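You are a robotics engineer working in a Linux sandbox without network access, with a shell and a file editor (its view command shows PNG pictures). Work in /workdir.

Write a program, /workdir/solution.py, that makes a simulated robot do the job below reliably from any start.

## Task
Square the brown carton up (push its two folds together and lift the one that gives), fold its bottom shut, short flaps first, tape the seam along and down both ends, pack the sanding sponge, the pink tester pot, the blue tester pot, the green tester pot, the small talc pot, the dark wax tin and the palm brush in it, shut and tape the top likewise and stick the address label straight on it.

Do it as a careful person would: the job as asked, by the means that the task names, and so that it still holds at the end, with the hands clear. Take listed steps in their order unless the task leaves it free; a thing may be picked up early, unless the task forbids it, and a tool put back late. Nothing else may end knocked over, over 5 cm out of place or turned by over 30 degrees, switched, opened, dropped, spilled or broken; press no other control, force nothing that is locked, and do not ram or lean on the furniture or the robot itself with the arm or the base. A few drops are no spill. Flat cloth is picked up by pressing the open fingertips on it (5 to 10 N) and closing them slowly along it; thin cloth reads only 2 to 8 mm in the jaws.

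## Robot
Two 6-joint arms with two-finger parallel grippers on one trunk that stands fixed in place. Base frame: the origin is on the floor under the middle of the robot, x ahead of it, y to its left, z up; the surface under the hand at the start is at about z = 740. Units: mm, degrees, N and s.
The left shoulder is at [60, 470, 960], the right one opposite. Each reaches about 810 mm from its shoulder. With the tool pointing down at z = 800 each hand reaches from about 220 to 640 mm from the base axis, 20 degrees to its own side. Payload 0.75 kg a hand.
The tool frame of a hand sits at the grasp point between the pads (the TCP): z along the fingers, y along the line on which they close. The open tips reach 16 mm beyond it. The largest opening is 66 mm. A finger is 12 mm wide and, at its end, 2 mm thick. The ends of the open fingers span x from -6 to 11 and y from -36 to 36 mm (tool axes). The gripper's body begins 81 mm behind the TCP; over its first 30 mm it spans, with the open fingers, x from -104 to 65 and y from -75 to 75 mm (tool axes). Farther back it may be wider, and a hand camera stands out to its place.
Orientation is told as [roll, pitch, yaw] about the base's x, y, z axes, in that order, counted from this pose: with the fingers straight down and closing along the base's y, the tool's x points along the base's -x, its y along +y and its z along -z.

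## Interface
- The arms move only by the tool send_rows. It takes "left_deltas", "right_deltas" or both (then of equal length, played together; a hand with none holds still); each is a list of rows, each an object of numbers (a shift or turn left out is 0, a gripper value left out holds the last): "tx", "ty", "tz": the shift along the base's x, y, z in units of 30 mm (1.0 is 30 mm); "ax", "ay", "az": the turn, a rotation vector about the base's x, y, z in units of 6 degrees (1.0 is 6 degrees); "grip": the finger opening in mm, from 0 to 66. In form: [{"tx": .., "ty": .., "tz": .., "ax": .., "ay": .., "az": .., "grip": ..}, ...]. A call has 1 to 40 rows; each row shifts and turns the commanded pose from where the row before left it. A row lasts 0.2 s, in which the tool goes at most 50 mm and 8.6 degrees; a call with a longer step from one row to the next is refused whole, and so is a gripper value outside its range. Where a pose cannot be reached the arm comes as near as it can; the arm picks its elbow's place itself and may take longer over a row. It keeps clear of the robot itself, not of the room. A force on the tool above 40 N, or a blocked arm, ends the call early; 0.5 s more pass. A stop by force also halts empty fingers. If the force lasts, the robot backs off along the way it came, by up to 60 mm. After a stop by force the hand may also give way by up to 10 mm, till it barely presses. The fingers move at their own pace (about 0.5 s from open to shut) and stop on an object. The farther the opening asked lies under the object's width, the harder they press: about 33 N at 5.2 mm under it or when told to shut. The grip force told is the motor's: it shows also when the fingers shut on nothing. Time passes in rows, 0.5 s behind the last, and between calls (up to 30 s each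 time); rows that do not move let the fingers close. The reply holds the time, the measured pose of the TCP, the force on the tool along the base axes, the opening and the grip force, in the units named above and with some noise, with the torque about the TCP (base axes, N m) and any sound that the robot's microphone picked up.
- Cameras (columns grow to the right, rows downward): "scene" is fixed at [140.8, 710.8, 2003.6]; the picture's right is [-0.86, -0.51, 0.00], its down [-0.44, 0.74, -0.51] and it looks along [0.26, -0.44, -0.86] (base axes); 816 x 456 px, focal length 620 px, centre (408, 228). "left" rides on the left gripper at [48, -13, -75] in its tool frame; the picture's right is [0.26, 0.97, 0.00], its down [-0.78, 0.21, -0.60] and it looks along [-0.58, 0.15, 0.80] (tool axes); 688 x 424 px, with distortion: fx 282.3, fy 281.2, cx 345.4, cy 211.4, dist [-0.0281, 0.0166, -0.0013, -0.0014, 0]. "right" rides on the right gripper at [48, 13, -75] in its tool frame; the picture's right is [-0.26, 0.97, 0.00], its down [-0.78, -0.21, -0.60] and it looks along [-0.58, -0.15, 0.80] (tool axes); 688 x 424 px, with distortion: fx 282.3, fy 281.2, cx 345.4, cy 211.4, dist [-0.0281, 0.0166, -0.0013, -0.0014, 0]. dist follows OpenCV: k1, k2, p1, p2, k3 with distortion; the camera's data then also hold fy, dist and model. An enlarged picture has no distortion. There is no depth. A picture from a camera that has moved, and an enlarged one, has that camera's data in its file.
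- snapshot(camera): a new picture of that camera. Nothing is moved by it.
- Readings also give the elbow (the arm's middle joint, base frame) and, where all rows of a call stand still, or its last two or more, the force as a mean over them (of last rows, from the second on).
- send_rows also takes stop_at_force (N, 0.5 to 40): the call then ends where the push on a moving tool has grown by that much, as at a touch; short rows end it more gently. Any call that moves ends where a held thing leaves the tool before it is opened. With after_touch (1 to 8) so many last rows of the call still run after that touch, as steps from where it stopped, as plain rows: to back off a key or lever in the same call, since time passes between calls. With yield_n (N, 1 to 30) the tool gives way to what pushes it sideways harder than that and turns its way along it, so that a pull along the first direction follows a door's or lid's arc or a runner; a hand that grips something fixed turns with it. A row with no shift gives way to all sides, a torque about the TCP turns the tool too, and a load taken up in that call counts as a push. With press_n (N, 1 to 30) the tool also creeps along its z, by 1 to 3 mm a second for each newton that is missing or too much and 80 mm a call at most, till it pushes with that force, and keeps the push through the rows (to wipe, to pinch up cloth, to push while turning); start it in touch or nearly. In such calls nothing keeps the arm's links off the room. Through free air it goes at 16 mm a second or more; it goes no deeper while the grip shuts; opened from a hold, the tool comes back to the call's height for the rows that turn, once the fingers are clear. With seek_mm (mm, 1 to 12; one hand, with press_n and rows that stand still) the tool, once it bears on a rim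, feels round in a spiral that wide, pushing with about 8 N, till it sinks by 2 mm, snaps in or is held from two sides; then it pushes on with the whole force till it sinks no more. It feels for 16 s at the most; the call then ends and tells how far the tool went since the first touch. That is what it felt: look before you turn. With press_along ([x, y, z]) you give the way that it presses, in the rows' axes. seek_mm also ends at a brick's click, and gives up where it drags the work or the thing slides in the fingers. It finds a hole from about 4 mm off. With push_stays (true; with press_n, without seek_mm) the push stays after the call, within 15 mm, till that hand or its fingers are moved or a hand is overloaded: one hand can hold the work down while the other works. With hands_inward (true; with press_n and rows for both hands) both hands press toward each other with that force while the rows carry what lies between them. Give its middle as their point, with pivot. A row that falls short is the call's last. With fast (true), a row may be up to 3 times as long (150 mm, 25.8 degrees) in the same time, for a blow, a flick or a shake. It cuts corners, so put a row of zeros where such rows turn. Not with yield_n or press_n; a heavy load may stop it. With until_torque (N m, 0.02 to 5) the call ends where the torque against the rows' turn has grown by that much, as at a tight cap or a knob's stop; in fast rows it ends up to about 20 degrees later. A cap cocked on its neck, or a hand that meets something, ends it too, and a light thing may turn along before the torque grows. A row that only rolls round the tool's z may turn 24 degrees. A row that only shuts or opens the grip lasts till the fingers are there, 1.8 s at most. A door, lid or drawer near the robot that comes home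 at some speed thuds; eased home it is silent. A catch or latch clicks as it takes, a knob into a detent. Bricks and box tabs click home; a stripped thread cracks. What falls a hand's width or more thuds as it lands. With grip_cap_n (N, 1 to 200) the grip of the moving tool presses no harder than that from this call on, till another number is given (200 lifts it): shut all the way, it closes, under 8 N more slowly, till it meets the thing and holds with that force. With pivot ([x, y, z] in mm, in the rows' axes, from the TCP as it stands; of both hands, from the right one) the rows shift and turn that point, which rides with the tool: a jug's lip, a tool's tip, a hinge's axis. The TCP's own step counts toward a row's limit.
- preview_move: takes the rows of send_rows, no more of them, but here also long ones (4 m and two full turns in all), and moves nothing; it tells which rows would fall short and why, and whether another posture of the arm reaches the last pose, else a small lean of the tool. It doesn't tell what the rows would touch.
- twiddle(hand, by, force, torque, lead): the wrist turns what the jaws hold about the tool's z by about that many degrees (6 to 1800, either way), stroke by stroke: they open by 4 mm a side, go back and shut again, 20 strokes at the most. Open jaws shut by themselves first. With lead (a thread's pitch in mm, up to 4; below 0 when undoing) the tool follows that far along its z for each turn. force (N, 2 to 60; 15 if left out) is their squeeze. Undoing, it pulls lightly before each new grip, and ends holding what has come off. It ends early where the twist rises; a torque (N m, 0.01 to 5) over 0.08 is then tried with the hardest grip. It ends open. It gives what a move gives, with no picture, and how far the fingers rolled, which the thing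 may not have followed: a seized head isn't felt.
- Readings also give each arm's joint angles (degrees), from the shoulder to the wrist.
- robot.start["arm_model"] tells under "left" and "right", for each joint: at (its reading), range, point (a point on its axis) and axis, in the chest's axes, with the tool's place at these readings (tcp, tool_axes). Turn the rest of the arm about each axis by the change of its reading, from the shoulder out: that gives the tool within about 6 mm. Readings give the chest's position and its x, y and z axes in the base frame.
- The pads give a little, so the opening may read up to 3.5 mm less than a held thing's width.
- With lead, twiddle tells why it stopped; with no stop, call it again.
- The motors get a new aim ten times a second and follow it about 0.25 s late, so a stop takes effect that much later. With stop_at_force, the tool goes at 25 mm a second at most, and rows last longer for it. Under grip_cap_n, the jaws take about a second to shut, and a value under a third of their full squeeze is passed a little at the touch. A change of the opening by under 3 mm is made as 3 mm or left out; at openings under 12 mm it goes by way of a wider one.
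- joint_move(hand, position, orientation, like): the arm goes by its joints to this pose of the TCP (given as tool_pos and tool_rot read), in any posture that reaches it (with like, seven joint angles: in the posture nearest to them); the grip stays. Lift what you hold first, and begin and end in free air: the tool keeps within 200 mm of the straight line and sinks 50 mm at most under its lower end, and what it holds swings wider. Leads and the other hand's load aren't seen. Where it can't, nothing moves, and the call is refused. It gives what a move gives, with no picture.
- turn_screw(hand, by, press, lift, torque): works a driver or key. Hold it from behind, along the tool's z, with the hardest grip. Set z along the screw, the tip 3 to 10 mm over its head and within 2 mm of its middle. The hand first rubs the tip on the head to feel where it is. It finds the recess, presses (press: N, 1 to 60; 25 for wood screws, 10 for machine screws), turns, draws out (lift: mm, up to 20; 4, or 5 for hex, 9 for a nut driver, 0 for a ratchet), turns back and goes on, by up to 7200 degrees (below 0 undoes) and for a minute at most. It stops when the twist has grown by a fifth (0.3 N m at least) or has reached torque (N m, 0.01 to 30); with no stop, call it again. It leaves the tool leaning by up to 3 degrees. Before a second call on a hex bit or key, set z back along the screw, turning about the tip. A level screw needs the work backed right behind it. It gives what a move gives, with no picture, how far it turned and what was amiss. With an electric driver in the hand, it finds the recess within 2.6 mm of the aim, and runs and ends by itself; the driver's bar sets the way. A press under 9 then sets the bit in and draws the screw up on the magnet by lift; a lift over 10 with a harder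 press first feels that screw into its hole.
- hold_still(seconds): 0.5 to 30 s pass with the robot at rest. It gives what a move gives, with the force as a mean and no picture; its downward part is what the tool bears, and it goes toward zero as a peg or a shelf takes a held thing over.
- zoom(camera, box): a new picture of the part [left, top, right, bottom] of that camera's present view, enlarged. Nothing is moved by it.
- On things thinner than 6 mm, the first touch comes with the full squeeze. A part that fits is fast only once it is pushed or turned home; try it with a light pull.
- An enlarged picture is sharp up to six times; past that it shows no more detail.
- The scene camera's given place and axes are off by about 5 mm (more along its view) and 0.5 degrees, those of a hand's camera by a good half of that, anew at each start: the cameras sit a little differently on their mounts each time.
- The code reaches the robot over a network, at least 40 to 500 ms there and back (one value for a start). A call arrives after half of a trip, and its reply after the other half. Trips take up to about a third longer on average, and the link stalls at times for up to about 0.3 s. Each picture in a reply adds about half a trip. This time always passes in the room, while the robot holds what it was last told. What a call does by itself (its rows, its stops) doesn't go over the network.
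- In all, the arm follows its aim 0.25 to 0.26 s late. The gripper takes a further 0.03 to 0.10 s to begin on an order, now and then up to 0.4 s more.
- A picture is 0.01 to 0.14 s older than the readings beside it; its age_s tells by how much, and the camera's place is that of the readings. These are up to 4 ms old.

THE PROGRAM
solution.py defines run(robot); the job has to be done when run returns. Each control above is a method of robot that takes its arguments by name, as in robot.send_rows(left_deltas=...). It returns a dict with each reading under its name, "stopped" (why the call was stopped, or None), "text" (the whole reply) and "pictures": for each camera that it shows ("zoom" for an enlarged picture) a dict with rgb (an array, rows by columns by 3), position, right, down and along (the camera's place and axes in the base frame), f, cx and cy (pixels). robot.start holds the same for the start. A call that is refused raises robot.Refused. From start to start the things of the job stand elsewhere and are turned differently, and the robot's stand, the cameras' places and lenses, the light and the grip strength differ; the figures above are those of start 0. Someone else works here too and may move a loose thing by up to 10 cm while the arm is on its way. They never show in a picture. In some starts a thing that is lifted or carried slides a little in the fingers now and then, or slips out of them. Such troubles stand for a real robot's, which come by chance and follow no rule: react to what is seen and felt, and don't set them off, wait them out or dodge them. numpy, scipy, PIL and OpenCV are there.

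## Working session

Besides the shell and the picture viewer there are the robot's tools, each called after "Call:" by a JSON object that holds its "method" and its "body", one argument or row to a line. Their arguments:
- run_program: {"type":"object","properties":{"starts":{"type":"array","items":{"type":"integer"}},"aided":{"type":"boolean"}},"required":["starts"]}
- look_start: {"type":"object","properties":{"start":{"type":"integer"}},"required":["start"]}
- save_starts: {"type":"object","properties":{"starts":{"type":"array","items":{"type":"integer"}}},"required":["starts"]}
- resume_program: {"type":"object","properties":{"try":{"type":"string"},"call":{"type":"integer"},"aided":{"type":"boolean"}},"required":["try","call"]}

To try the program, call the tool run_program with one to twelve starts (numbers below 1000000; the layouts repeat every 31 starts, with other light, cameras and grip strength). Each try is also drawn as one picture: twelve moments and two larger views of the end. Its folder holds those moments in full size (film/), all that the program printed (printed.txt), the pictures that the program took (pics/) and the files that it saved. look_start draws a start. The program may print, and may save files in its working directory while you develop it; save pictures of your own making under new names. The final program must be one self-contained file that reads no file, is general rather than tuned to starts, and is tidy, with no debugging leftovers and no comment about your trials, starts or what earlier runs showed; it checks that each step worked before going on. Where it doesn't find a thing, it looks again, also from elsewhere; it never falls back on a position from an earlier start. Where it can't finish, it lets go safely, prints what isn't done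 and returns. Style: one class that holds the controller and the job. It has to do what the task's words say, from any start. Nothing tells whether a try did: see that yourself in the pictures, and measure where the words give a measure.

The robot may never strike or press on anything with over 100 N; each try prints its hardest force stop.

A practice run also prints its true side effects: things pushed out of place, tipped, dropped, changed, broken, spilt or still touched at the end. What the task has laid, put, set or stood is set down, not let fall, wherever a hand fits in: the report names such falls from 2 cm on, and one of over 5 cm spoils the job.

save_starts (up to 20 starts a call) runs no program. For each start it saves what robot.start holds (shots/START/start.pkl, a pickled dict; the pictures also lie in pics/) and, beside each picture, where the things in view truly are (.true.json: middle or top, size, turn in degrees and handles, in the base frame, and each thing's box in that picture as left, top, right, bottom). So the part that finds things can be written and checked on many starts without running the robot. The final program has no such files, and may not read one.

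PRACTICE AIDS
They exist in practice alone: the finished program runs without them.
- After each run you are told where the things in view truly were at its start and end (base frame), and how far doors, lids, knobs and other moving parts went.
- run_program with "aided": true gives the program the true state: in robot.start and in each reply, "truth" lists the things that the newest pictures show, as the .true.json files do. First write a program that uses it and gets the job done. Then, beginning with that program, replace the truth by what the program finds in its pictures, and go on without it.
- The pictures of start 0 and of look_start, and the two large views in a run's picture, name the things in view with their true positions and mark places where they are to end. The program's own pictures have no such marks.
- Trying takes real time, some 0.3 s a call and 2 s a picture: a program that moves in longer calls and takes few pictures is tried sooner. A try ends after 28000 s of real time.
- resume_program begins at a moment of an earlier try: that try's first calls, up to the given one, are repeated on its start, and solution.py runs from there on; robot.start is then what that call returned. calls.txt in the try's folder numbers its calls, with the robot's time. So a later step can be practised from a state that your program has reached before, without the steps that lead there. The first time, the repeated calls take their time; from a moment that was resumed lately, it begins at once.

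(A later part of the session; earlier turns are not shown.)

```bash
cd /workdir && cat src/m_motion.py
```

```text
class Mishap(Exception):
    """A step did not come off."""


class Blocked(Mishap):
    """The robot would not go where it was sent."""


class CartonPacker:
    """Controller and job."""

    def __init__(self, robot):
        self.robot = robot
        self.reading = robot.start
        self.errors = {"scene": np.zeros(6), "left": np.zeros(12), "right": np.zeros(12)}
        self.way = {hand: np.zeros(6) for hand in HANDS}
        self.load = {hand: None for hand in HANDS}
        self.lever = {hand: np.zeros(3) for hand in HANDS}
        self.carried = {hand: [] for hand in HANDS}
        self.blocks = {"deck": DECK, "goods": upright_block(500 * EX, 0, 600, 900, 800), "back": upright_block(900 * EX, 0, 380, 900, 1030)}
        self.force = {hand: np.zeros(3) for hand in HANDS}
        self.goal, self.aim, self.sounds, self.doubts = {}, {}, [], []
        self.carton = self.gun = self.label = self.leaflet = self.bench = None
        self.gun_home = self.gun_rest = self.set_down = None
        self.goods, self.gun_hold = {}, GUN_HOLD
        for hand in HANDS:
            self.adopt(hand)
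        self.overview = self.shot_in(robot.start, "scene")

    # ---- Readings and motion ----

    def read_angles(self, hand, reply):
        reading = reply if hand + "_tool_pos" in reply else self.reading
        tool = Rotation.from_euler("xyz", reading[hand + "_tool_rot"], degrees=True).as_matrix() @ DOWN
        tip = np.array(reading[hand + "_tool_pos"]) + tool[:, 2] * TIP
        told = np.delete(np.array(reading[hand + "_joint angles"], float), 2)
        exact = inverse(hand, (tip, tool), told)
        return exact if np.abs(exact - told).max() < 0.3 else told

    def angles(self, hand):
        return self.read_angles(hand, self.reading) + self.errors[hand][6:]

    def pose(self, hand):
        return forward(hand, self.angles(hand))

    def planned(self, hand):
        return forward(hand, self.goal[hand])

    def gap(self, hand):
        return self.reading[hand + "_finger_gap"]

    def command(self, hand):
        """The pose to ask for so that the soft arm comes to rest at its goal, pushing as wanted."""
        q = self.goal[hand]
        tip, tool = forward(hand, q)
        torque = joint_torques(hand, q, self.force[hand], tip + tool @ self.lever[hand])
        if self.load[hand] is not None:
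            weight, place = self.load[hand]
            torque += joint_torques(hand, q, EZ * weight, tip + tool @ place)
        asked = q - self.errors[hand][6:] + SAG + PLAY * self.way[hand] + np.degrees(torque / STIFFNESS)
        return forward(hand, np.clip(asked, LOWEST + 1.5, HIGHEST - 1.5))

    def adopt(self, hand):
        """Takes the place where the arm stands as its goal."""
        self.goal[hand] = self.angles(hand)
        self.aim[hand] = forward(hand, self.read_angles(hand, self.reading)) if self.reading.get("stopped") else self.command(hand)
        self.force[hand] = np.zeros(3)

    def send(self, rows, grips=None, **options):
        """Plays rows (six numbers each) for one hand or both; tells whether they ran through."""
        count = len(next(iter(rows.values())))
        for first in range(0, count, 40):
            deltas = {}
            for hand, own in rows.items():
                part = [dict(zip(("tx", "ty", "tz", "ax", "ay", "az"), map(float, row))) for row in own[first:first + 40]]
                if grips and hand in grips and first == 0:
                    part[0]["grip"] = float(grips[hand])
                deltas[hand + "_deltas"] = part
            self.reading = self.robot.send_rows(**deltas, **options)
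            for line in self.reading["text"].splitlines():
                if line.startswith("heard:"):
                    self.sounds += line[6:].replace(",", " ").split()
            if self.reading["stopped"] or "out of reach" in self.reading["text"]:
                for hand in rows:
                    self.adopt(hand)
                return False
        return True

    def follow(self, steps, grips=None, rest=0, patience=1, exact=False, **options):
        """Leads the arms through steps, each {hand: (joint angles, force)}.

        After a bump it goes on more slowly, as often as it has patience. Unless it is to be exact, it leaves out steps that it can't reach.
        """
        bumps = 0
        for _ in range(5):
            if self.send(self.rows_for(steps, rest, 1 + bumps), grips, **options) or "stop_at_force" in options:
                return
            stop, gaps = self.reading["stopped"], [max(np.abs(q - self.goal[hand]).max() for hand, (q, _) in step.items()) for step in steps]
            if not stop and gaps[-1] < 6:
                return
            if not stop and exact:
                break
            bumps += bool(stop) and "left the tool" not in stop
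            if bumps > patience:
                raise Mishap(stop)
            steps = steps[min(np.argmin(gaps) + (0 if stop else 2), len(steps) - 1):]
        raise Blocked("an arm cannot get there")

    def rows_for(self, steps, rest, slowness):
        hands = [hand for hand in HANDS if hand in steps[0]]
        rows = {hand: [] for hand in hands}
        for step in steps:
            new = {}
            for hand in hands:
                q, self.force[hand] = step[hand]
                self.way[hand] = np.clip(self.way[hand] + (q - self.goal[hand]) / 0.3, -1, 1)
                self.goal[hand] = q
                aim = self.command(hand)
                new[hand], self.aim[hand] = row_between(self.aim[hand], aim), aim
            parts = int(slowness**2 * max(max(norm(row[:3]) / 1.6, norm(row[3:]) / 1.4) for row in new.values())) + slowness
            for hand in hands:
                rows[hand] += [new[hand] / parts] * parts
        return {hand: own + [np.zeros(6)] * rest for hand, own in rows.items()}

    def move(self, *ways, step=25.0, grips=None, rest=0, **options):
        """Moves in straight lines through ways, each {hand: (tip, axes[, force to push with])}."""
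        hands = [hand for hand in HANDS if any(hand in way for way in ways)]
        here = {hand: (*self.planned(hand), self.force[hand]) for hand in hands}
        q = {hand: self.goal[hand] for hand in hands}
        steps = []
        for way in ways:
            there = {hand: (*way[hand], np.zeros(3))[:3] if hand in way else here[hand] for hand in hands}
            count = max(max(norm(there[hand][0] - here[hand][0]) / step, norm(there[hand][2] - here[hand][2]) / min(step / 2, 4),
                            norm(turn_vector(there[hand][1] @ here[hand][1].T)) / min(7.0, 2 + step / 5)) for hand in hands)
            count = int(count) + 1
            for k in range(1, count + 1):
                steps.append({})
                for hand in hands:
                    pose = between(here[hand], there[hand], k / count)
                    q[hand] = inverse(hand, pose, q[hand])
                    steps[-1][hand] = (q[hand], pose[2])
            here = there
        self.follow(steps, grips, rest, **options)

    def shift(self, step=25.0, **by):
        self.move({hand: shifted(self.planned(hand), vector) for hand, vector in by.items()}, step=step)

    def settle(self, *hands, tries=2, within=2.0):
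        """Takes out what free arms still miss their goals by."""
        for _ in range(tries):
            step = {}
            for hand in hands:
                (tip, tool), (wanted_tip, wanted_tool), aim = self.pose(hand), self.planned(hand), self.aim[hand]
                if norm(tip - wanted_tip) > within or norm(turn_vector(tool @ wanted_tool.T)) > 1.0:
                    self.aim[hand] = (aim[0] + tip - wanted_tip, tool @ wanted_tool.T @ aim[1])
                    self.way[hand] = np.clip(self.way[hand] + (self.goal[hand] - self.angles(hand)) / 0.3, -1, 1)
                    step[hand] = (self.goal[hand], self.force[hand])
            if not step or not self.send(self.rows_for([step], 0, 1)):
                return

    def touch_down(self, way):
        """Lets the hands sink from just over these poses till they rest on the bench, which is then taken for their height."""
        self.move(*[shifted_way(way, 5 * EZ)] * 7, step=10, press_n=2, press_along=[0, 0, -1])
        for hand, pose in way.items():
            self.goal[hand], self.force[hand] = inverse(hand, pose, self.goal[hand]), -4 * EZ
            self.aim[hand] = self.command(hand)

    def bear(self, hand, most):
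        """Follows up a push, by so much at the most, till it meets something; tells how far that was."""
        direction, gone = unit(self.force[hand]), 0.0
        for _ in range(4):
            given = min((self.pose(hand)[0] - self.planned(hand)[0]) @ direction, most - gone)
            if given < 3:
                break
            self.move({hand: (*shifted(self.planned(hand), direction * given), self.force[hand])}, step=4, rest=1)
            gone += given
        return gone

    def grip(self, cap=200, **openings):
        self.send({hand: [np.zeros(6)] * 3 for hand in openings}, openings, grip_cap_n=cap)

    def glide(self, *targets, grips=None):
        """Takes the arms straight through their joints' space to each of these sets of angles."""
        here, steps = {hand: self.goal[hand] for hand in targets[0]}, []
        for there in targets:
            count = int(max(np.abs(there[hand] - here[hand]).max() for hand in there) / 7.5) + 1
            steps += [{hand: (here[hand] + (there[hand] - here[hand]) * k / count, np.zeros(3)) for hand in there}
                      for k in range(1, count + 1)]
            here = there
        self.follow(steps, grips, rest=1, exact=True)

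    def clearances(self, angles):
        """How far the arms, at these angles, keep from each other and from each of the things around."""
        balls = {hand: arm_balls(hand, angles.get(hand, self.goal[hand]), self.carried[hand]) for hand in HANDS}
        (left, left_radii), (right, right_radii) = balls.values()
        centres, radii = (np.concatenate([balls[hand][k] for hand in angles]) for k in (0, 1))
        return {"arm": (np.linalg.norm(left[:, None] - right, axis=2) - left_radii[:, None] - right_radii).min(),
                **{name: (block_distance(centres, block) - radii).min() for name, block in self.blocks.items()}}

    def clearance(self, angles, *unheeded):
        return min(distance for name, distance in self.clearances(angles).items() if name not in unheeded)

    def ease(self, hand, poses, posture=0, unheeded=("goods",)):
        """How well an arm takes these poses: the least of its joints' margins and its clearance."""
        q = postures(hand, poses[0])[posture]
        least = np.inf
        for pose in poses:
            q = inverse(hand, pose, q)
            least = min(least, margin(q) + 10, 1.5 * (q[2] - 32), self.clearance({hand: q}, *unheeded))
        return least

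    def swing(self, poses, grips=None, posture=0):
        """Takes the hands through free air to poses, by a detour if need be."""
        start = {hand: self.goal[hand] for hand in poses}
        end = {hand: postures(hand, pose)[posture] for hand, pose in poses.items()}

        def aside(angles, lift, pull):
            moved = {}
            for hand, q in angles.items():
                tip, tool = forward(hand, q)
                home = unit(at_height(SHOULDER[hand] + 200 * EX - tip, 0) + EY * SIDE[OTHER[hand]])
                moved[hand] = np.clip(inverse(hand, (tip + lift * EZ + pull * home, tool), q), LOWEST + 6, HIGHEST - 6)
            return moved

        def distances(angles):
            return np.array(list(self.clearances(angles).values()))

        def room(route):
            return min((distances({hand: a[hand] + (b[hand] - a[hand]) * share for hand in a}) - wanted).min()
                       for a, b in zip([start] + route, route) for share in np.linspace(0.1, 1, 10))

        wanted = np.minimum(20.0, np.minimum(distances(start), distances(end)) - 3)
        routes = [[end]] + [[aside(start, lift, pull), aside(end, lift, pull), end]
                            for lift, pull in ((50, 0), (50, 70), (110, 40), (20, 150), (110, 140), (180, 100), (180, 220))]
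        route = next((route for route in routes if room(route) >= 0), None) or max(routes, key=room)
        self.dev_route(room(route), route, start, wanted)
        try:
            self.glide(*route, grips=grips)
        except Blocked:
            self.leave_way_to_robot(end)

    def hover_to_dab(self, point):
        way = dab(point + 60 * EZ)
        self.swing(way, {"left": 0}, posture=int(abs(postures("left", way["left"])[0][3]) > 90))

    def leave_way_to_robot(self, angles):
        """Has the robot find its own way to these joint angles, for one arm after the other."""
        for hand in list(angles) * 2:
            if hand in angles:
                self.goal[hand], before = angles[hand], self.goal[hand]
                tip, tool = aim = self.command(hand)
                try:
                    self.reading = self.robot.joint_move(
                        hand=hand, position=(tip - TIP * tool[:, 2]).tolist(), like=np.insert(angles[hand], 2, 0).tolist(),
                        orientation=Rotation.from_matrix(tool @ DOWN).as_euler("xyz", degrees=True).tolist())
                except self.robot.Refused:
                    self.goal[hand] = before
                    continue
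                self.aim[hand] = aim
                if self.reading["stopped"] or np.abs(self.angles(hand) - angles.pop(hand)).max() > 15:
                    self.adopt(hand)
                    raise Blocked("an arm has not got there")
        if angles:
            raise Blocked("there is no way there")
```

```bash
cd /workdir && cat src/a_geometry.py src/b_poses.py
```

```text
"""Squares up a flat carton, tapes its bottom, packs it, tapes its top and labels it.

Units are mm, degrees and N, in the base frame. A hand's pose is (fingertip position, axes).
The carton's frame lies in its middle: u along the seam, v across it, w from bottom to top.
"""
from collections import namedtuple
from contextlib import suppress
from functools import partial
from itertools import permutations, product

import cv2
import numpy as np
from scipy.spatial.transform import Rotation

EX, EY, EZ = np.eye(3)
HANDS = ("left", "right")
SIDE = {"left": -1.0, "right": 1.0}
OTHER = {"left": "right", "right": "left"}
DOWN = np.diag([-1.0, 1.0, -1.0])
TABLE = 740.0

# The arms: sizes, joint ranges, and how the soft joints sag, stick and give (degrees, N m/rad).
SHOULDER = {"left": np.array([60.0, 470.0, 960.0]), "right": np.array([60.0, -470.0, 960.0])}
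UPPER_ARM, FOREARM, HAND, TIP, CRANK = 305.9, 300.0, 216.0, 16.0, 11.25
LOWEST = np.array([-175.0, -104.0, 20.0, -175.0, -105.0, -175.0])
HIGHEST = np.array([175.0, 70.0, 178.0, 175.0, 126.0, 175.0])
SAG = np.array([0.0, -0.9, -0.55, 0.0, 0.13, 0.05])
PLAY = np.array([0.11, 0.66, 0.44, 0.2, 0.24, 0.26])
STIFFNESS = np.array([80.0, 235.0, 280.0, 60.0, 200.0, 40.0])


def cos_sin(degrees):
    return np.cos(np.radians(degrees)), np.sin(np.radians(degrees))


def norm(vector):
    return float(np.linalg.norm(vector))


def unit(vector):
    return np.asarray(vector, float) / norm(vector)


def wrap(degrees, period=360.0):
    return (degrees + period / 2) % period - period / 2


def turn(vector):
    """The rotation with this rotation vector (degrees)."""
    return cv2.Rodrigues(np.radians(np.asarray(vector, float)))[0]


def turn_vector(rotation):
    return np.degrees(Rotation.from_matrix(rotation).as_rotvec())


def about_y(degrees):
    c, s = cos_sin(degrees)
    return np.array([[c, 0, s], [0, 1, 0], [-s, 0, c]])


def about_z(degrees):
    c, s = cos_sin(degrees)
    return np.array([[c, -s, 0], [s, c, 0], [0, 0, 1]])


def heading(degrees):
    return np.array([*cos_sin(degrees), 0.0])


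def bearing(vector):
    return float(np.degrees(np.arctan2(vector[1], vector[0])))


def at_height(point, z):
    return np.array([point[0], point[1], z], float)


def axes(z, x):
    """Axes whose z is given and whose x is as near to the given one as can be."""
    z = unit(z)
    x = unit(x - z * (x @ z))
    return np.column_stack([x, np.cross(z, x), z])


def leaning(toward, degrees):
    """Fingers that point down and, by so many degrees, toward a level direction."""
    c, s = cos_sin(degrees)
    return -EZ * c + toward * s


def shifted(pose, by):
    return (pose[0] + by, *pose[1:])


def shifted_way(way, by):
    return {hand: shifted(pose, by) for hand, pose in way.items()}


def backed(pose, distance):
    return shifted(pose, -pose[1][:, 2] * distance)


def chain(hand, q):
    """Fingertip, tool axes, elbow, wrist and the six joint axes at the angles q."""
    s = SIDE[hand]
    base = about_z(s * q[0])
    elbow = SHOULDER[hand] + base @ about_y(q[1] + CRANK)[:, 2] * UPPER_ARM
    forearm = base @ about_y(q[1] + q[2])
    wrist = elbow + forearm[:, 2] * FOREARM
    rolled = forearm @ about_z(s * q[3])
    tool = rolled @ about_y(q[4]) @ about_z(s * q[5])
    joints = np.array([s * EZ, base[:, 1], base[:, 1], s * forearm[:, 2], rolled[:, 1], s * tool[:, 2]])
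    return wrist + tool[:, 2] * HAND, tool, elbow, wrist, joints


def forward(hand, q):
    return chain(hand, q)[:2]


def joint_torques(hand, q, force, point=None):
    """What the joints bear (N m) when the tool pushes with this force at its tip or at a point."""
    tip, _, elbow, wrist, joints = chain(hand, q)
    levers = (tip if point is None else point) - np.array([SHOULDER[hand]] * 2 + [elbow] + [wrist] * 3)
    return np.sum(joints * np.cross(levers, force), axis=1) / 1000


def postures(hand, pose):
    """The two sets of joint angles for a pose; out of reach, those of the stretched arm."""
    s = SIDE[hand]
    wrist = pose[0] - pose[1][:, 2] * HAND - SHOULDER[hand]
    swivel = bearing(wrist)
    bend = np.arccos(np.clip((wrist @ wrist - UPPER_ARM**2 - FOREARM**2) / (2 * UPPER_ARM * FOREARM), -1, 0.995))
    lift = np.arctan2(norm(wrist[:2]), wrist[2]) - np.arctan2(FOREARM * np.sin(bend), UPPER_ARM + FOREARM * np.cos(bend))
    lift, bend = np.degrees(lift), np.degrees(bend)
    rest = (about_z(swivel) @ about_y(lift + bend)).T @ pose[1]
    pitch = np.degrees(np.arccos(np.clip(rest[2, 2], -1, 1)))
    roll, spin = bearing(rest[:, 2]), bearing([-rest[2, 0], rest[2, 1]])
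    arm = [s * swivel, lift - CRANK, bend + CRANK]
    return [np.array(arm + [s * roll, pitch, s * spin]),
            np.array(arm + [wrap(s * roll + 180), -pitch, wrap(s * spin + 180)])]


def inverse(hand, pose, near):
    """The joint angles for a pose that lie nearest to the given ones."""
    both = postures(hand, pose)
    for q in both:
        q[[3, 5]] = near[[3, 5]] + wrap(q[[3, 5]] - near[[3, 5]])
    return min(both, key=lambda q: np.abs(q - near).sum())


def margin(q):
    """Degrees to the nearest end of a joint's range."""
    return float(np.minimum(q - LOWEST, HIGHEST - q).min())


def reach(hand, pose):
    return max(margin(q) for q in postures(hand, pose))


def between(a, b, share):
    """The pose (with its force) part of the way from a to b."""
    return (a[0] + (b[0] - a[0]) * share, turn(turn_vector(b[1] @ a[1].T) * share) @ a[1], a[2] + (b[2] - a[2]) * share)


def margin_along(hand, q, poses):
    """The least margin on the straight way through poses, begun at the angles q."""
    least = margin(q)
    for a, b in zip(poses, poses[1:]):
        for share in (0.25, 0.5, 0.75, 1.0):
            q = inverse(hand, between((*a[:2], 0.0), (*b[:2], 0.0), share), q)
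            least = min(least, margin(q))
    return least


def row_between(a, b):
    """The row that takes the command from one fingertip pose to another."""
    shift = ((b[0] - b[1][:, 2] * TIP) - (a[0] - a[1][:, 2] * TIP)) / 30
    spin = turn_vector(b[1] @ a[1].T) / 6
    return np.concatenate([shift, spin])



# The carton: half its length and width, its flaps, and the height of its rim bottom up and upright.
HALF_LENGTH, HALF_WIDTH, HALF_HEIGHT, FLAP = 120.0, 85.0, 55.5, 85.0
LYING, INVERTED, UPRIGHT = TABLE, 936.5, 854.5
CORNER = np.array([HALF_LENGTH + 3, HALF_WIDTH + 3])

# Balls that cover a hand (x, y, z from the fingertip, radius), and the robot's deck as a block.
HAND_BALLS = np.array([(0, -33, -6, 6), (0, 33, -6, 6), (0, -38, -40, 13), (0, 38, -40, 13), (0, -40, -75, 20), (0, 40, -75, 20),
                       (0, -55, -112, 22), (0, 55, -112, 22), (0, 0, -115, 28), (52, 0, -100, 24), (-72, 0, -138, 32),
                       (0, 0, -165, 45), (0, 0, -216, 45)], float)
DECK = (np.array([-135.0, 0.0, 593.0]), np.eye(3), np.array([300.0, 800.0, 300.0]))


def arm_balls(hand, q, carried=()):
    """Centres and radii of balls that cover forearm, hand and what it carries."""
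    tip, tool, elbow, wrist, _ = chain(hand, q)
    balls = np.vstack([HAND_BALLS, *carried])
    forearm = [wrist + (elbow - wrist) * share for share in (0.2, 0.4, 0.6, 0.8, 1.0)]
    return np.vstack([tip + balls[:, :3] @ tool.T, forearm]), np.concatenate([balls[:, 3], [40.0] * 5])


def block_distance(points, block):
    centre, frame, half = block
    beyond = np.abs((points - centre) @ frame) - half
    return np.linalg.norm(np.maximum(beyond, 0), axis=1) + np.minimum(beyond.max(axis=1), 0)


def level_axes(yaw):
    return heading(yaw), heading(yaw + 90)


def tilted(along, across, lean_along, lean_across, camera):
    """Axes of a hand whose jaws close across, with its body leant along and across by so many degrees."""
    upright = axes(leaning(-along, lean_along), camera * along)
    return turn(np.cross(EZ, across) * lean_across) @ upright


def reaching(hand, tip, lean):
    """Axes of a hand whose body leans toward its shoulder, with its camera toward the robot."""
    return axes(leaning(unit(at_height(tip - SHOULDER[hand], 0)), lean), -EX)


def stand_grip(centre, yaw, tipped, tilt=32.0, splay=0.0, back=0.0, depth=36.0):
    """Both hands on the short flaps that face the robot, the lying carton being tipped up so far."""
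    u, v = level_axes(yaw)
    body = turn(-u * tipped)
    fingers = leaning(v, 90 - tilt)
    poses = {}
    for hand in HANDS:
        flap = about_z(SIDE[hand] * splay)
        tip = SIDE[hand] * 122 * u - 52 * v + 5 * EZ + flap @ (-(FLAP - depth) * v - fingers * back)
        poses[hand] = (centre + body @ tip, body @ flap @ axes(fingers, -EZ))
    return poses


def short_flap_grip(rim, yaw, hand, fold, lean, radius=50.0):
    """A hand that holds the short flap on its side from above, folded inward so far."""
    u, v = level_axes(yaw)
    flap = turn(-v * SIDE[hand] * fold)
    hinge = rim + SIDE[hand] * HALF_LENGTH * u - 3.5 * EZ
    return hinge + flap @ (EZ * radius + SIDE[hand] * 2 * u), flap @ axes(leaning(-v, lean), -v)


def on_flap(hinge, inward, fold, radius, off=5.0):
    """The point so far off the outer face of a flap."""
    c, s = cos_sin(fold)
    return hinge + inward * (radius * s - off * c) + EZ * (radius * c + off * s)


def flap_force(inward, fold, radius):
    """The push that folds a long flap so far."""
    c, s = cos_sin(fold)
    return (inward * c - EZ * s) * (100 + 7.5 * fold) / radius


def by_finger(point, frame, outward, opening=66.0):
    """The pose at which the fingertip that lies toward outward is at the point."""
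    across = frame[:, 1] * np.sign(frame[:, 1] @ outward)
    return point - across * opening / 2, frame


def corner_pinch(middle, turned, roll, tilt, force=0.0, off=0.0):
    """Both hands with two opposite corners between their open fingers, on a line through the middle that is turned so far."""
    line = heading(turned)
    poses = {}
    for hand in HANDS:
        inward = -SIDE[hand] * line
        frame = turn(np.cross(EZ, inward) * tilt) @ turn(line * roll) @ axes(inward, EZ)
        poses[hand] = (middle - inward * (norm(CORNER) - 22 + off), frame, inward * force)
    return poses


def gun_axes(travel, lean):
    """The tape gun on its roller, with its handle leant so far toward where it travels."""
    c, s = cos_sin(lean)
    return np.column_stack([-EZ * c - travel * s, -travel * c + EZ * s, np.cross(EZ, travel)])


# The tape gun's frame lies in its roller: x away from the handle, y toward the roll, z up as it lies.
GUN_HOLD = (np.array([-176.0, 33.0, -28.0]), axes(np.array([np.sin(0.7), 0, -np.cos(0.7)]), EX))
GUN_SLIDE = (np.array([-195.0, 33.0, -20.0]), axes(leaning(EX, 8), EX))
GUN_NEAREST = 546.0
GUN_WEIGHT = (4.0, np.array([-120.0, 50.0, 0.0]))
GUN_BALLS = np.array([(0, 0, 0, 28), (-50, 25, 0, 35), (-107, 60, 0, 62), (-220, 33, 0, 18), (-285, 33, 0, 18)], float)
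GUN_ROLL, GUN_HANDLE = np.array([-107.5, 60.0, 0.0]), np.array([-230.4, 32.0, -4.0])
ROLLER, ROLLER_HEIGHT = 12.5, 771.0


def gun_balls(hold):
    """Balls that cover the gun, as seen from the fingertips that hold it."""
    return np.column_stack([(GUN_BALLS[:, :3] - hold[0]) @ hold[1], GUN_BALLS[:, 3]])


def viewing(hand, eye, target, side):
    """The pose at which a hand's camera, on the given side of the hand, sees the target above the fingers."""
    sight = np.array([-0.30, -0.07 * SIDE[hand], 1.0])
    frame = axes(target - eye, side) @ axes(sight, EX).T
    return eye - frame @ np.array([48.0, 13.0 * SIDE[hand], -75.0 - TIP]), frame


# The goods: width and the height of the widest rim, colour, and how each goes in.
# The tall ones stay in the middle, clear of the short flaps' arcs.
# place and entry are (u, v); camera is the hand camera's bearing from u; the hand leans toward it and tilts toward the middle.
Good = namedtuple("Good", "width height hue strength banded place entry camera lean tilt")
GOODS = {"sanding sponge": Good(50.0, 25.0, None, 0, True, (87, -34), (66, -32), 90, 12, 27),
         "pink tester pot": Good(44.0, 44.0, 22, 0.2, True, (20, -55), (20, -38), 180, 15, 20),
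         "blue tester pot": Good(44.0, 44.0, -127, 0.2, True, (20, 55), (20, 38), 180, 15, 20),
         "green tester pot": Good(44.0, 44.0, 111, 0.11, True, (20, 0), (-26, 0), 180, 12, 0),
         "small talc pot": Good(52.0, 44.0, -14, 0.09, True, (-21, -30), (-30, -30), 180, 6, 12),
         "dark wax tin": Good(54.0, 26.0, 45, 0.3, True, (85, 50), (80, 44), 0, -29, 24),
         "palm brush": Good(38.0, 35.0, 59, 0.35, False, (-19, 31), (-32, 31), 180, 6, 12)}
FLOOR, BITE, SPONGE_OFFSET = 747.0, 19.0, 24.0
LABEL_HALF, LABEL_HEIGHT = 57.0, 815.0


def label_grip(nip, yaw, pitch, slant):
    """The right hand with one finger over and one under a label that points along yaw and so far down; it comes in at a slant."""
    return nip, axes(leaning(heading(yaw), 90 - pitch), heading(yaw - 90)) @ about_y(slant)


def dab(tip, force=0.0):
    """The left hand's shut fingertips pressing down on a point."""
    return {"left": (tip, reaching("left", tip, 42), -force * EZ)}


def upright_block(middle, yaw, half_length, half_width, top):
    return at_height(middle, TABLE), about_z(yaw), np.array([half_length, half_width, top - TABLE])


def block_round(solids, frame):
    corners = np.vstack(solids) @ frame
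    return frame @ (corners.min(axis=0) + corners.max(axis=0)) / 2, frame, np.ptp(corners, axis=0) / 2
```

```bash
cd /workdir && cat src/c_vision.py src/d_find.py
```

```text
# ---- Seeing: things are unions of convex solids whose outline is fitted to the edges of a tint in pictures ----

View = namedtuple("View", "rgb eye frame f centre")
Shot = namedtuple("Shot", "camera view angles")
Sight = namedtuple("Sight", "view solids tint")
Carton = namedtuple("Carton", "rim yaw skew folds")
CUBE = np.array([(x, y, z) for x in (-1, 1) for y in (-1, 1) for z in (-1, 1)], float)
RING = np.array([heading(degrees) for degrees in range(0, 360, 15)])
FINGER = np.array([(x, y, 2) for x in (-7, 7) for y in (-1, 5)] + [(x, y, z) for x, z in ((-18, -85), (20, -45)) for y in (0, 45)], float)
PLAN_STEP = 2.0


def view_of(picture):
    rgb, f, cx, cy = (picture[key] for key in ("rgb", "f", "cx", "cy"))
    if np.any(picture.get("dist", 0)):
        lens = [np.array([[f, 0, cx], [0, fy, cy], [0, 0, 1.0]]) for fy in (picture["fy"], f)]
        rgb = cv2.undistort(rgb, lens[0], np.array(picture["dist"], float), None, lens[1])
    frame = axes(np.array(picture["along"], float), np.array(picture["right"], float))
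    return View(cv2.GaussianBlur(rgb.astype(np.float32), (0, 0), 0.7), np.array(picture["position"], float), frame, f, np.array([cx, cy]) - 0.5)


def project(view, points):
    local = (points - view.eye) @ view.frame
    return view.centre + view.f * local[..., :2] / np.maximum(local[..., 2:], 5.0)


def on_plane(view, pixels, z):
    """Where the rays through pixels meet a level plane."""
    rays = np.concatenate([(pixels - view.centre) / view.f, np.ones_like(pixels[..., :1])], axis=-1) @ view.frame.T
    return view.eye + rays * (z - view.eye[2]) / np.minimum(rays[..., 2:], -1e-3)


def sample(image, pixels):
    x, y = (np.atleast_2d(pixels[..., k]).astype(np.float32) for k in (0, 1))
    return cv2.remap(image, x, y, cv2.INTER_LINEAR, borderMode=cv2.BORDER_CONSTANT).reshape(pixels.shape[:-1] + image.shape[2:])


def brownness(rgb):
    return (rgb[..., 0] - rgb[..., 2]) / (rgb.sum(axis=-1) + 40)


def cuboid(centre, *half_edges):
    return centre + CUBE @ np.array(half_edges)


def cylinder(foot, radius, height):
    return np.vstack([foot + RING * radius, foot + RING * radius + height * EZ])


def hulls(view, solids):
    """For each solid before the camera: the numbers of the corners on its outline, and their pixels."""
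    found, first = [], 0
    for solid in solids:
        if ((solid - view.eye) @ view.frame[:, 2]).min() > 20:
            pixels = project(view, solid)
            order = cv2.convexHull(pixels.astype(np.float32), returnPoints=False)[:, 0]
            found.append((first + order, pixels[order]))
        first += len(solid)
    return found


def silhouette(view, solids):
    mask = np.zeros(view.rgb.shape[:2], np.uint8)
    for _, pixels in hulls(view, solids):
        cv2.fillConvexPoly(mask, np.round(pixels * 4).astype(np.int32), 1, shift=2)
    return mask


def outline(view, solids):
    """Points on the solids' outline: two corners, the share of the way between them, and the outward normal in the picture."""
    parts = [np.zeros((0, 7))]
    for numbers, pixels in hulls(view, solids):
        ends = np.roll(pixels, -1, axis=0)
        lengths = np.linalg.norm(ends - pixels, axis=1) + 1e-6
        passed = np.concatenate([[0], np.cumsum(lengths)])
        along = np.linspace(0, passed[-1], int(np.clip(passed[-1] / 7, 40, 400)), endpoint=False)
        edge = np.searchsorted(passed, along, side="right") - 1
        normals = ((ends - pixels) / lengths[:, None])[edge] @ np.array([[0, -1.0], [1.0, 0]])
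        share = (along - passed[edge]) / lengths[edge]
        parts.append(np.column_stack([numbers[edge], np.roll(numbers, -1)[edge], share, normals,
                                      pixels[edge] + (ends - pixels)[edge] * share[:, None]]))
    points = np.vstack(parts)
    if not len(points):
        return points[:, :5]
    return points[sample(1 - silhouette(view, solids), points[:, 5:] + 2.5 * points[:, 3:5]) > 0, :5]


def outline_pixels(sight, points):
    corners, share = np.vstack(sight.solids), points[:, 2:3]
    ends = corners[points[:, :2].astype(int)]
    depths = np.maximum((ends - sight.view.eye) @ sight.view.frame[:, 2], 5.0)
    share = share * depths[:, :1] / (share * depths[:, :1] + (1 - share) * depths[:, 1:])
    return project(sight.view, ends[:, 0] * (1 - share) + ends[:, 1] * share)


def find_edges(sight, reach):
    """The outline's points near which the tint falls off outward, and how far along its normal each such edge lies."""
    view, solids, tint = sight
    points = outline(view, solids)
    if not len(points):
        return points, np.zeros(0)
    scale = view.f / norm(np.vstack(solids).mean(axis=0) - view.eye)
    span = int(max(3, reach * scale))
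    steps = np.arange(-span - 3, span + 4)
    pixels, normals = outline_pixels(sight, points), points[:, 3:]
    colours = sample(view.rgb, pixels[:, None] + steps[:, None] * normals[:, None])
    tints, light = tint(colours), colours.sum(axis=-1)
    fall = (tints[:, :-6] + tints[:, 1:-5] + tints[:, 2:-4] - tints[:, 4:-2] - tints[:, 5:-1] - tints[:, 6:]) / 3
    fair = (tints[:, :-6] > 0.11) & (light[:, 6:] > 0.4 * light[:, :-6])
    best = np.argmax(fall * fair * (1 - 0.4 * np.abs(steps[3:-3]) / span), axis=1)
    rows, best = np.arange(len(points)), np.clip(best, 1, 2 * span - 1)
    before, peak, after = (fall[rows, best + k] for k in (-1, 0, 1))
    good = fair[rows, best] & (peak > 0.07) & (peak >= np.maximum(before, after))
    out = best - span + 0.5 * (after - before) / np.maximum(2 * peak - before - after, 1e-6)
    return points[good], (np.sum(pixels * normals, axis=1) + out)[good]


def fit(stage, guess, spread, reaches=(30, 20, 12, 6, 3, 3)):
    """The values for which the sights of stage(values) fit their pictures best, and the share of each outline that then fits."""
    guess, spread = np.array(guess, float), np.array(spread, float)
    moved = np.zeros(len(guess))

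    def misses(by, edges):
        return [np.sum(outline_pixels(sight, points) * points[:, 3:], axis=1) - seen
                for sight, (points, seen) in zip(stage(guess + by * spread), edges)]

    for reach in reaches:
        edges = [find_edges(sight, reach) for sight in stage(guess + moved * spread)]
        miss = np.concatenate(misses(moved, edges))
        slopes = np.column_stack([np.concatenate(misses(moved + 0.02 * k, edges)) - miss for k in np.eye(len(guess))]) / 0.02
        change = np.zeros(len(guess))
        for width in np.geomspace(max(reach, 2), max(reach / 6, 1), 6):
            weights = 0.5 / (1 + ((miss + slopes @ change) / width) ** 2) ** 2 / max(1, width / 2) ** 2
            change = -np.linalg.solve((slopes.T * weights) @ slopes + np.eye(len(guess)), (slopes.T * weights) @ miss + moved)
        moved += change
    values = guess + moved * spread
    shares = [np.sum(np.abs(miss) < 2) / max(len(outline(sight.view, sight.solids)), 1)
              for miss, sight in zip(misses(moved, edges), stage(values))]
    return values, np.array(shares)


def carton_solids(centre, frame, skew=90.0, folds=(0.0,) * 8):
    """The carton's walls and flaps; folds are those of the short and then the long flaps, at its lower end and then its upper."""
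    u, v, w = frame.T
    slant = u * cos_sin(skew)[0] + v * cos_sin(skew)[1]
    square = np.cross(slant, w)
    walls = [(side * HALF_LENGTH * u, side * square, HALF_WIDTH * slant, HALF_HEIGHT - 3.5) for side in (-1, 1)]
    walls += [(side * HALF_WIDTH * slant, side * v, HALF_LENGTH * u, HALF_HEIGHT) for side in (-1, 1)]
    solids = [cuboid(centre + middle + 1.8 * out, along, 1.8 * out, HALF_HEIGHT * w) for middle, out, along, _ in walls]
    for end, own in ((-w, folds[:4]), (w, folds[4:])):
        for (middle, out, along, height), fold in zip(walls, own):
            c, s = cos_sin(fold)
            reach, face = (end * c - out * s) * FLAP / 2, (out * c + end * s) * 1.8
            solids.append(cuboid(centre + middle + height * end + reach + face, along - 2 * unit(along), face, reach))
    return solids


def solids_of(carton):
    rim, yaw, skew, folds = carton
    u, v = level_axes(yaw)
    if rim[2] == LYING:
        return carton_solids(rim + (4.5 + HALF_WIDTH * cos_sin(skew)[1]) * EZ, np.column_stack([u, EZ, -v]), skew)
    return carton_solids(rim - HALF_HEIGHT * EZ, about_z(yaw), skew, [0 if rim[2] == INVERTED else 90] * 4 + list(folds))


def seek(sights, evidence, height, radius, step):
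    """The level shift of the solids at which they best cover what the evidence speaks for, and its score (up to 1)."""
    grid = np.arange(-radius, radius + 1, step)
    shifts = np.array([(x, y, 0.0) for x in grid for y in grid])
    total, weight = np.zeros(len(shifts)), np.full(len(shifts), 0.3)
    for view, solids, _ in sights:
        mask = silhouette(view, solids)
        if mask.sum() < 30:
            continue
        width = 2 * int(np.clip(np.sqrt(mask.sum()) / 6, 2, 30)) + 1
        image = np.dstack([evidence(view.rgb), np.ones(mask.shape)]).astype(np.float32)
        for region, sign in ((mask, 1), (cv2.dilate(mask, np.ones((width, width), np.uint8)) - mask, -1)):
            pixels = np.argwhere(region)[:, ::-1]
            points = on_plane(view, pixels[np.random.default_rng(0).integers(len(pixels), size=200)], height) if len(pixels) else None
            if points is not None:
                seen = sample(image, project(view, points + shifts[:, None])).mean(axis=1)
                total += sign * seen[:, 0]
                weight += seen[:, 1] * (sign > 0)
    scores = total / weight
    return shifts[np.argmax(scores)], scores.max()


def looks_brown(rgb):
    return np.clip((brownness(rgb) - 0.09) / 0.07, 0, 1)


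def corrected(shot, errors):
    """A shot's view from where its camera truly was; errors are the camera's shift and turn, then those of the arm's joints."""
    view = shot.view
    if shot.camera == "scene":
        return view._replace(eye=view.eye + errors[:3], frame=turn(errors[3:]) @ view.frame)
    (tip, tool), (true_tip, true_tool) = (forward(shot.camera, shot.angles + by) for by in (0, errors[6:]))
    return view._replace(eye=true_tip + true_tool @ (tool.T @ (view.eye - tip) + errors[:3]),
                         frame=true_tool @ turn(errors[3:6]) @ tool.T @ view.frame)


def blot_fingers(view, tip, tool, gap):
    """Blacks out a hand's own fingers in its view."""
    fingers = [tip + (FINGER + [0, gap / 2, 0]) * [1, side, 1] @ tool.T for side in (-1, 1)]
    return view._replace(rgb=view.rgb * (1 - silhouette(view, fingers))[..., None])


def ground_plan(views, middle, half, z):
    """The points of a level square at a height and what the views show there, in units of the table's colour."""
    grid = np.arange(-half, half + 1, PLAN_STEP)
    points = at_height(middle, z) + grid[:, None, None] * EX + grid[:, None] * EY
    layers = [np.full(points.shape, np.nan)]
    for view in views:
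        layer = sample(view.rgb, project(view, points))
        seen = cv2.erode((layer.sum(axis=-1) > 30).astype(np.uint8), np.ones((3, 3), np.uint8)) > 0
        grey = layer[seen & (np.abs(brownness(layer)) < 0.08)]
        if len(grey) > 1000:
            layers.append(np.where(seen[..., None], layer / np.median(grey, axis=0), np.nan))
    layers = np.sort(layers, axis=0)
    count = np.isfinite(layers).sum(axis=0, keepdims=True)
    middles = [np.take_along_axis(layers, np.maximum(k, 0), axis=0)[0] for k in ((count - 1) // 2, count // 2)]
    return points, np.nan_to_num((middles[0] + middles[1]) / 2, nan=1.0).astype(np.float32)


def ramp(values, low, high):
    return np.clip((values - low) / (high - low), 0, 1)


def hued(plan, hue, strength):
    """How well each point of a plan has a hue (0 is reddish, 110 green, -130 blue) of at least some strength."""
    red, green, blue = np.moveaxis(plan / (plan.mean(axis=-1, keepdims=True) + 1e-3), -1, 0)
    a, b = red - green, (red + green) / 2 - blue
    return ramp(np.hypot(a, b), strength / 2, strength) * ramp(np.abs(wrap(np.degrees(np.arctan2(b, a)) - hue)), 22, 10)


def lightness(plan):
    """A plan's brightness, with broad shadows taken out."""
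    light = plan.mean(axis=-1)
    return light / np.clip(cv2.medianBlur((light * 100).clip(0, 255).astype(np.uint8), 61) / 100, 0.5, 1).astype(np.float32)


def whiteness(plan):
    return ramp(lightness(plan), 1.2, 1.5) * ramp(np.ptp(plan, axis=-1) / (plan.mean(axis=-1) + 1e-3), 0.3, 0.2)


def cover(image, extent, shape, yaw=0.0):
    """The mean of a plan's image over shape(along, across), laid at each of its points."""
    grid = np.arange(-extent, extent + 1, PLAN_STEP)
    c, s = cos_sin(yaw)
    kernel = shape(grid[:, None] * c + grid * s, grid * c - grid[:, None] * s).astype(np.float32)
    return cv2.filter2D(image.astype(np.float32), -1, kernel / kernel.sum(), borderType=cv2.BORDER_REPLICATE)


def disc(image, inner, outer):
    return cover(image, 60, lambda a, b: (np.hypot(a, b) >= inner) & (np.hypot(a, b) < outer))


def border(image, length, width, inner, outer, yaw):
    """The mean over a band that runs round a rectangle, from inner to outer beyond its edge."""
    def band(a, b):
        beyond = np.maximum(np.abs(a) - length / 2, np.abs(b) - width / 2)
        return (beyond >= inner) & (beyond < outer)

    return cover(image, 2 * int(np.hypot(length, width) / 4 + outer + 2), band, yaw)


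Found = namedtuple("Found", "place yaw score")


def best_of(points, score, yaws=(0.0,)):
    """The point of a plan and the yaw at which score(yaw) is highest."""
    maps = [score(yaw) for yaw in yaws]
    k = np.argmax([image.max() for image in maps])
    return Found(points[np.unravel_index(np.argmax(maps[k]), maps[k].shape)], float(yaws[k]), float(maps[k].max()))


def spot_good(name, views, middle, half, allowed):
    """One of the goods, by its top; allowed(points) tells where it can be."""
    good = GOODS[name]
    points, plan = ground_plan(views, middle, half, TABLE + good.height)
    white, free = whiteness(plan), allowed(points)
    if good.hue is None:
        bluish = np.clip((plan[..., 2] - plan[..., 0]) / (plan.mean(axis=-1) + 1e-3), -0.04, 0.08) * 4
        plain = free * ramp(disc(ramp(np.ptp(plan, axis=-1) / (plan.mean(axis=-1) + 1e-3), 0.15, 0.3), 0, 24), 0.3, 0.1)

        def sponge(yaw):
            ends, sides = (cover(bluish, 54, lambda a, b: (np.abs(np.abs(a) - 35) < 8) & (np.abs(b) < 22), yaw + k) for k in (0, 90))
            return plain * (border(white, 50, 50, -10, 0, yaw) - border(white, 50, 50, 0, 10, yaw) + ends - sides)

        return best_of(points, sponge, np.arange(-90, 90, 6))
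    own, radius = hued(plan, good.hue, good.strength), good.width / 2
    if good.banded:
        top, needs = np.maximum(own, white), ramp(disc(own, 0, radius), 0, 0.25) * ramp(disc(white, 0, radius), -0.05, 0.15)
    else:
        top, needs = own, ramp(disc(white, 0, radius), 0.25, 0.1)
    return best_of(points, lambda _: free * needs * (disc(top, 0, radius) - disc(top, radius, radius + 9)))


def discs(name, found):
    """Middles and radii of discs that cover one of the goods."""
    if GOODS[name].hue is None:
        return [(found.place + side * 22 * heading(found.yaw), 32.0) for side in (-1, 1)]
    return [(found.place, GOODS[name].width / 2)]


def spot_label(views, middle, half, yaw=0.0):
    """The label, lying level at the height of the middle and turned by less than 30 degrees from the yaw."""
    points, plan = ground_plan(views, middle, half, middle[2])
    light, size = np.log(plan.min(axis=-1) + 0.2), (2 * LABEL_HALF, 76)
    return best_of(points, lambda yaw: border(light, *size, -6, 0, yaw) - border(light, *size, 0, 6, yaw), yaw + np.arange(-30, 31, 1.5))


def spot_leaflet(views, middle, half):
    """The middle of the leaflet's lower edge."""
    points, plan = ground_plan(views, middle, half + 260, TABLE)
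    white = whiteness(plan)

    def foot(yaw):
        on = cover(white, 260, lambda a, b: (a > 0) & (a < 20) & (np.abs(b) < 210), yaw)
        return on - cover(white, 260, lambda a, b: (np.abs(a) < 20) & (np.abs(b) < 250) & ((a < 0) | (np.abs(b) > 210)), yaw)

    return best_of(points, lambda yaw: foot(yaw) * (np.abs(points - middle)[..., :2].max(axis=-1) < half), np.arange(-12, 13, 2))


def gun_solids(roller, frame):
    """The gun's roll and handle."""
    return [roller + solid @ frame.T for solid in (cylinder(GUN_ROLL - 25 * EZ, 53.6, 50.0), cuboid(GUN_HANDLE, 64 * EX, 9.2 * EY, 16 * EZ))]


def spot_gun(views, middle, half):
    """The gun's roller as it lies, by the red of its hub and handle."""
    points, plan = ground_plan(views, middle, half, ROLLER_HEIGHT + 25)
    red = hued(plan, 25, 0.3)
    ahead, aside = (GUN_HANDLE - GUN_ROLL)[:2]
    hub = disc(red, 0, 36) - disc(red, 42, 54)
    place, yaw, score = best_of(points, lambda yaw: (hub + cover(red, 200, lambda a, b: (np.abs(a - ahead) < 60) & (np.abs(b - aside) < 12), yaw)) / 2,
                                np.arange(-30, 31, 3))
    return fit_gun(views, place, yaw)._replace(score=score)


def fit_gun(views, roll, yaw):
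    def roller(p):
        return at_height(p, ROLLER_HEIGHT) - about_z(p[2]) @ GUN_ROLL

    def stage(p):
        return [Sight(view, gun_solids(roller(p), about_z(p[2])), brownness) for view in views]

    values, shares = max((fit(stage, [*roll[:2], yaw + by], [8, 8, 5], (14, 10, 6, 3, 3)) for by in (-8, 0, 8)), key=lambda pair: pair[1].sum())
    return Found(roller(values), values[2], shares.max())


def seek_carton(views, guess, radius, turns=(0,)):
    """The carton, shifted and turned to where it best covers what is brown."""
    height = guess.rim[2] + (HALF_WIDTH * cos_sin(guess.skew)[1] if guess.rim[2] == LYING else 0)
    turned = [guess._replace(yaw=guess.yaw + by) for by in turns]
    sought = [seek([Sight(view, solids_of(carton), None) for view in views], looks_brown, height, radius, radius / 12) for carton in turned]
    best = np.argmax([score for _, score in sought])
    return turned[best]._replace(rim=guess.rim + sought[best][0])


def fit_carton(views, guess):
    """The carton as it best fits the views, and the share of its outline that fits."""
    def carton(p):
        return Carton(at_height(p, guess.rim[2]), p[2], p[3], p[4:])

    lying = guess.rim[2] == LYING
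    spread = [15, 15, 6, 3 if not lying else 10 if guess.skew > 10 else 0.5] + [0 if lying else 12] * 4
    values, shares = fit(lambda p: [Sight(view, solids_of(carton(p)), brownness) for view in views],
                         [*guess.rim[:2], guess.yaw, guess.skew, *guess.folds], spread, (40, 30, 20, 12, 6, 3, 3))
    return carton(values), float(np.mean(np.sort(shares)[len(shares) // 3:]))


def likeliest(views, cartons):
    """The number of the carton that covers most brown and least else in the views; the first has the benefit of a doubt."""
    scores = -600.0 * np.sign(np.arange(len(cartons)))
    for view in views:
        light = view.rgb.sum(axis=-1)
        evidence = np.where(brownness(view.rgb) > 0.11, 1.0, -3.0 * (light > 0.7 * np.median(light[light > 30])))
        scale = view.f / norm(cartons[0].rim - view.eye)
        scores += [evidence[silhouette(view, solids_of(carton)) > 0].sum() / scale**2 for carton in cartons]
    return int(np.argmax(scores))


def tape_seen(views, carton):
    """How much more orange than the card beside it the seam is, and the middle of either end; nan for what no view shows."""
    top, (u, v) = carton.rim + 3.5 * EZ, level_axes(carton.yaw)
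    faces = [(EZ, top + np.outer(np.linspace(-110, 110, 12), u))]
    faces += [(end * u, top + end * CORNER[0] * u - np.outer(np.linspace(14, 36, 6), EZ)) for end in (-1, 1)]
    found = []
    for normal, points in faces:
        gains = []
        for view in views:
            strip, *beside = (brownness(sample(view.rgb, project(view, points + aside * v))) for aside in (0, -55, 55))
            shown = np.minimum(strip, np.max(beside, axis=0)) > 0.08
            if unit(view.eye - points[0]) @ normal > 0.2 and shown.mean() > 0.6:
                gains.append(np.median((strip - np.max(beside, axis=0))[shown]))
        found.append(max(gains, default=np.nan))
    return np.array(found)
```

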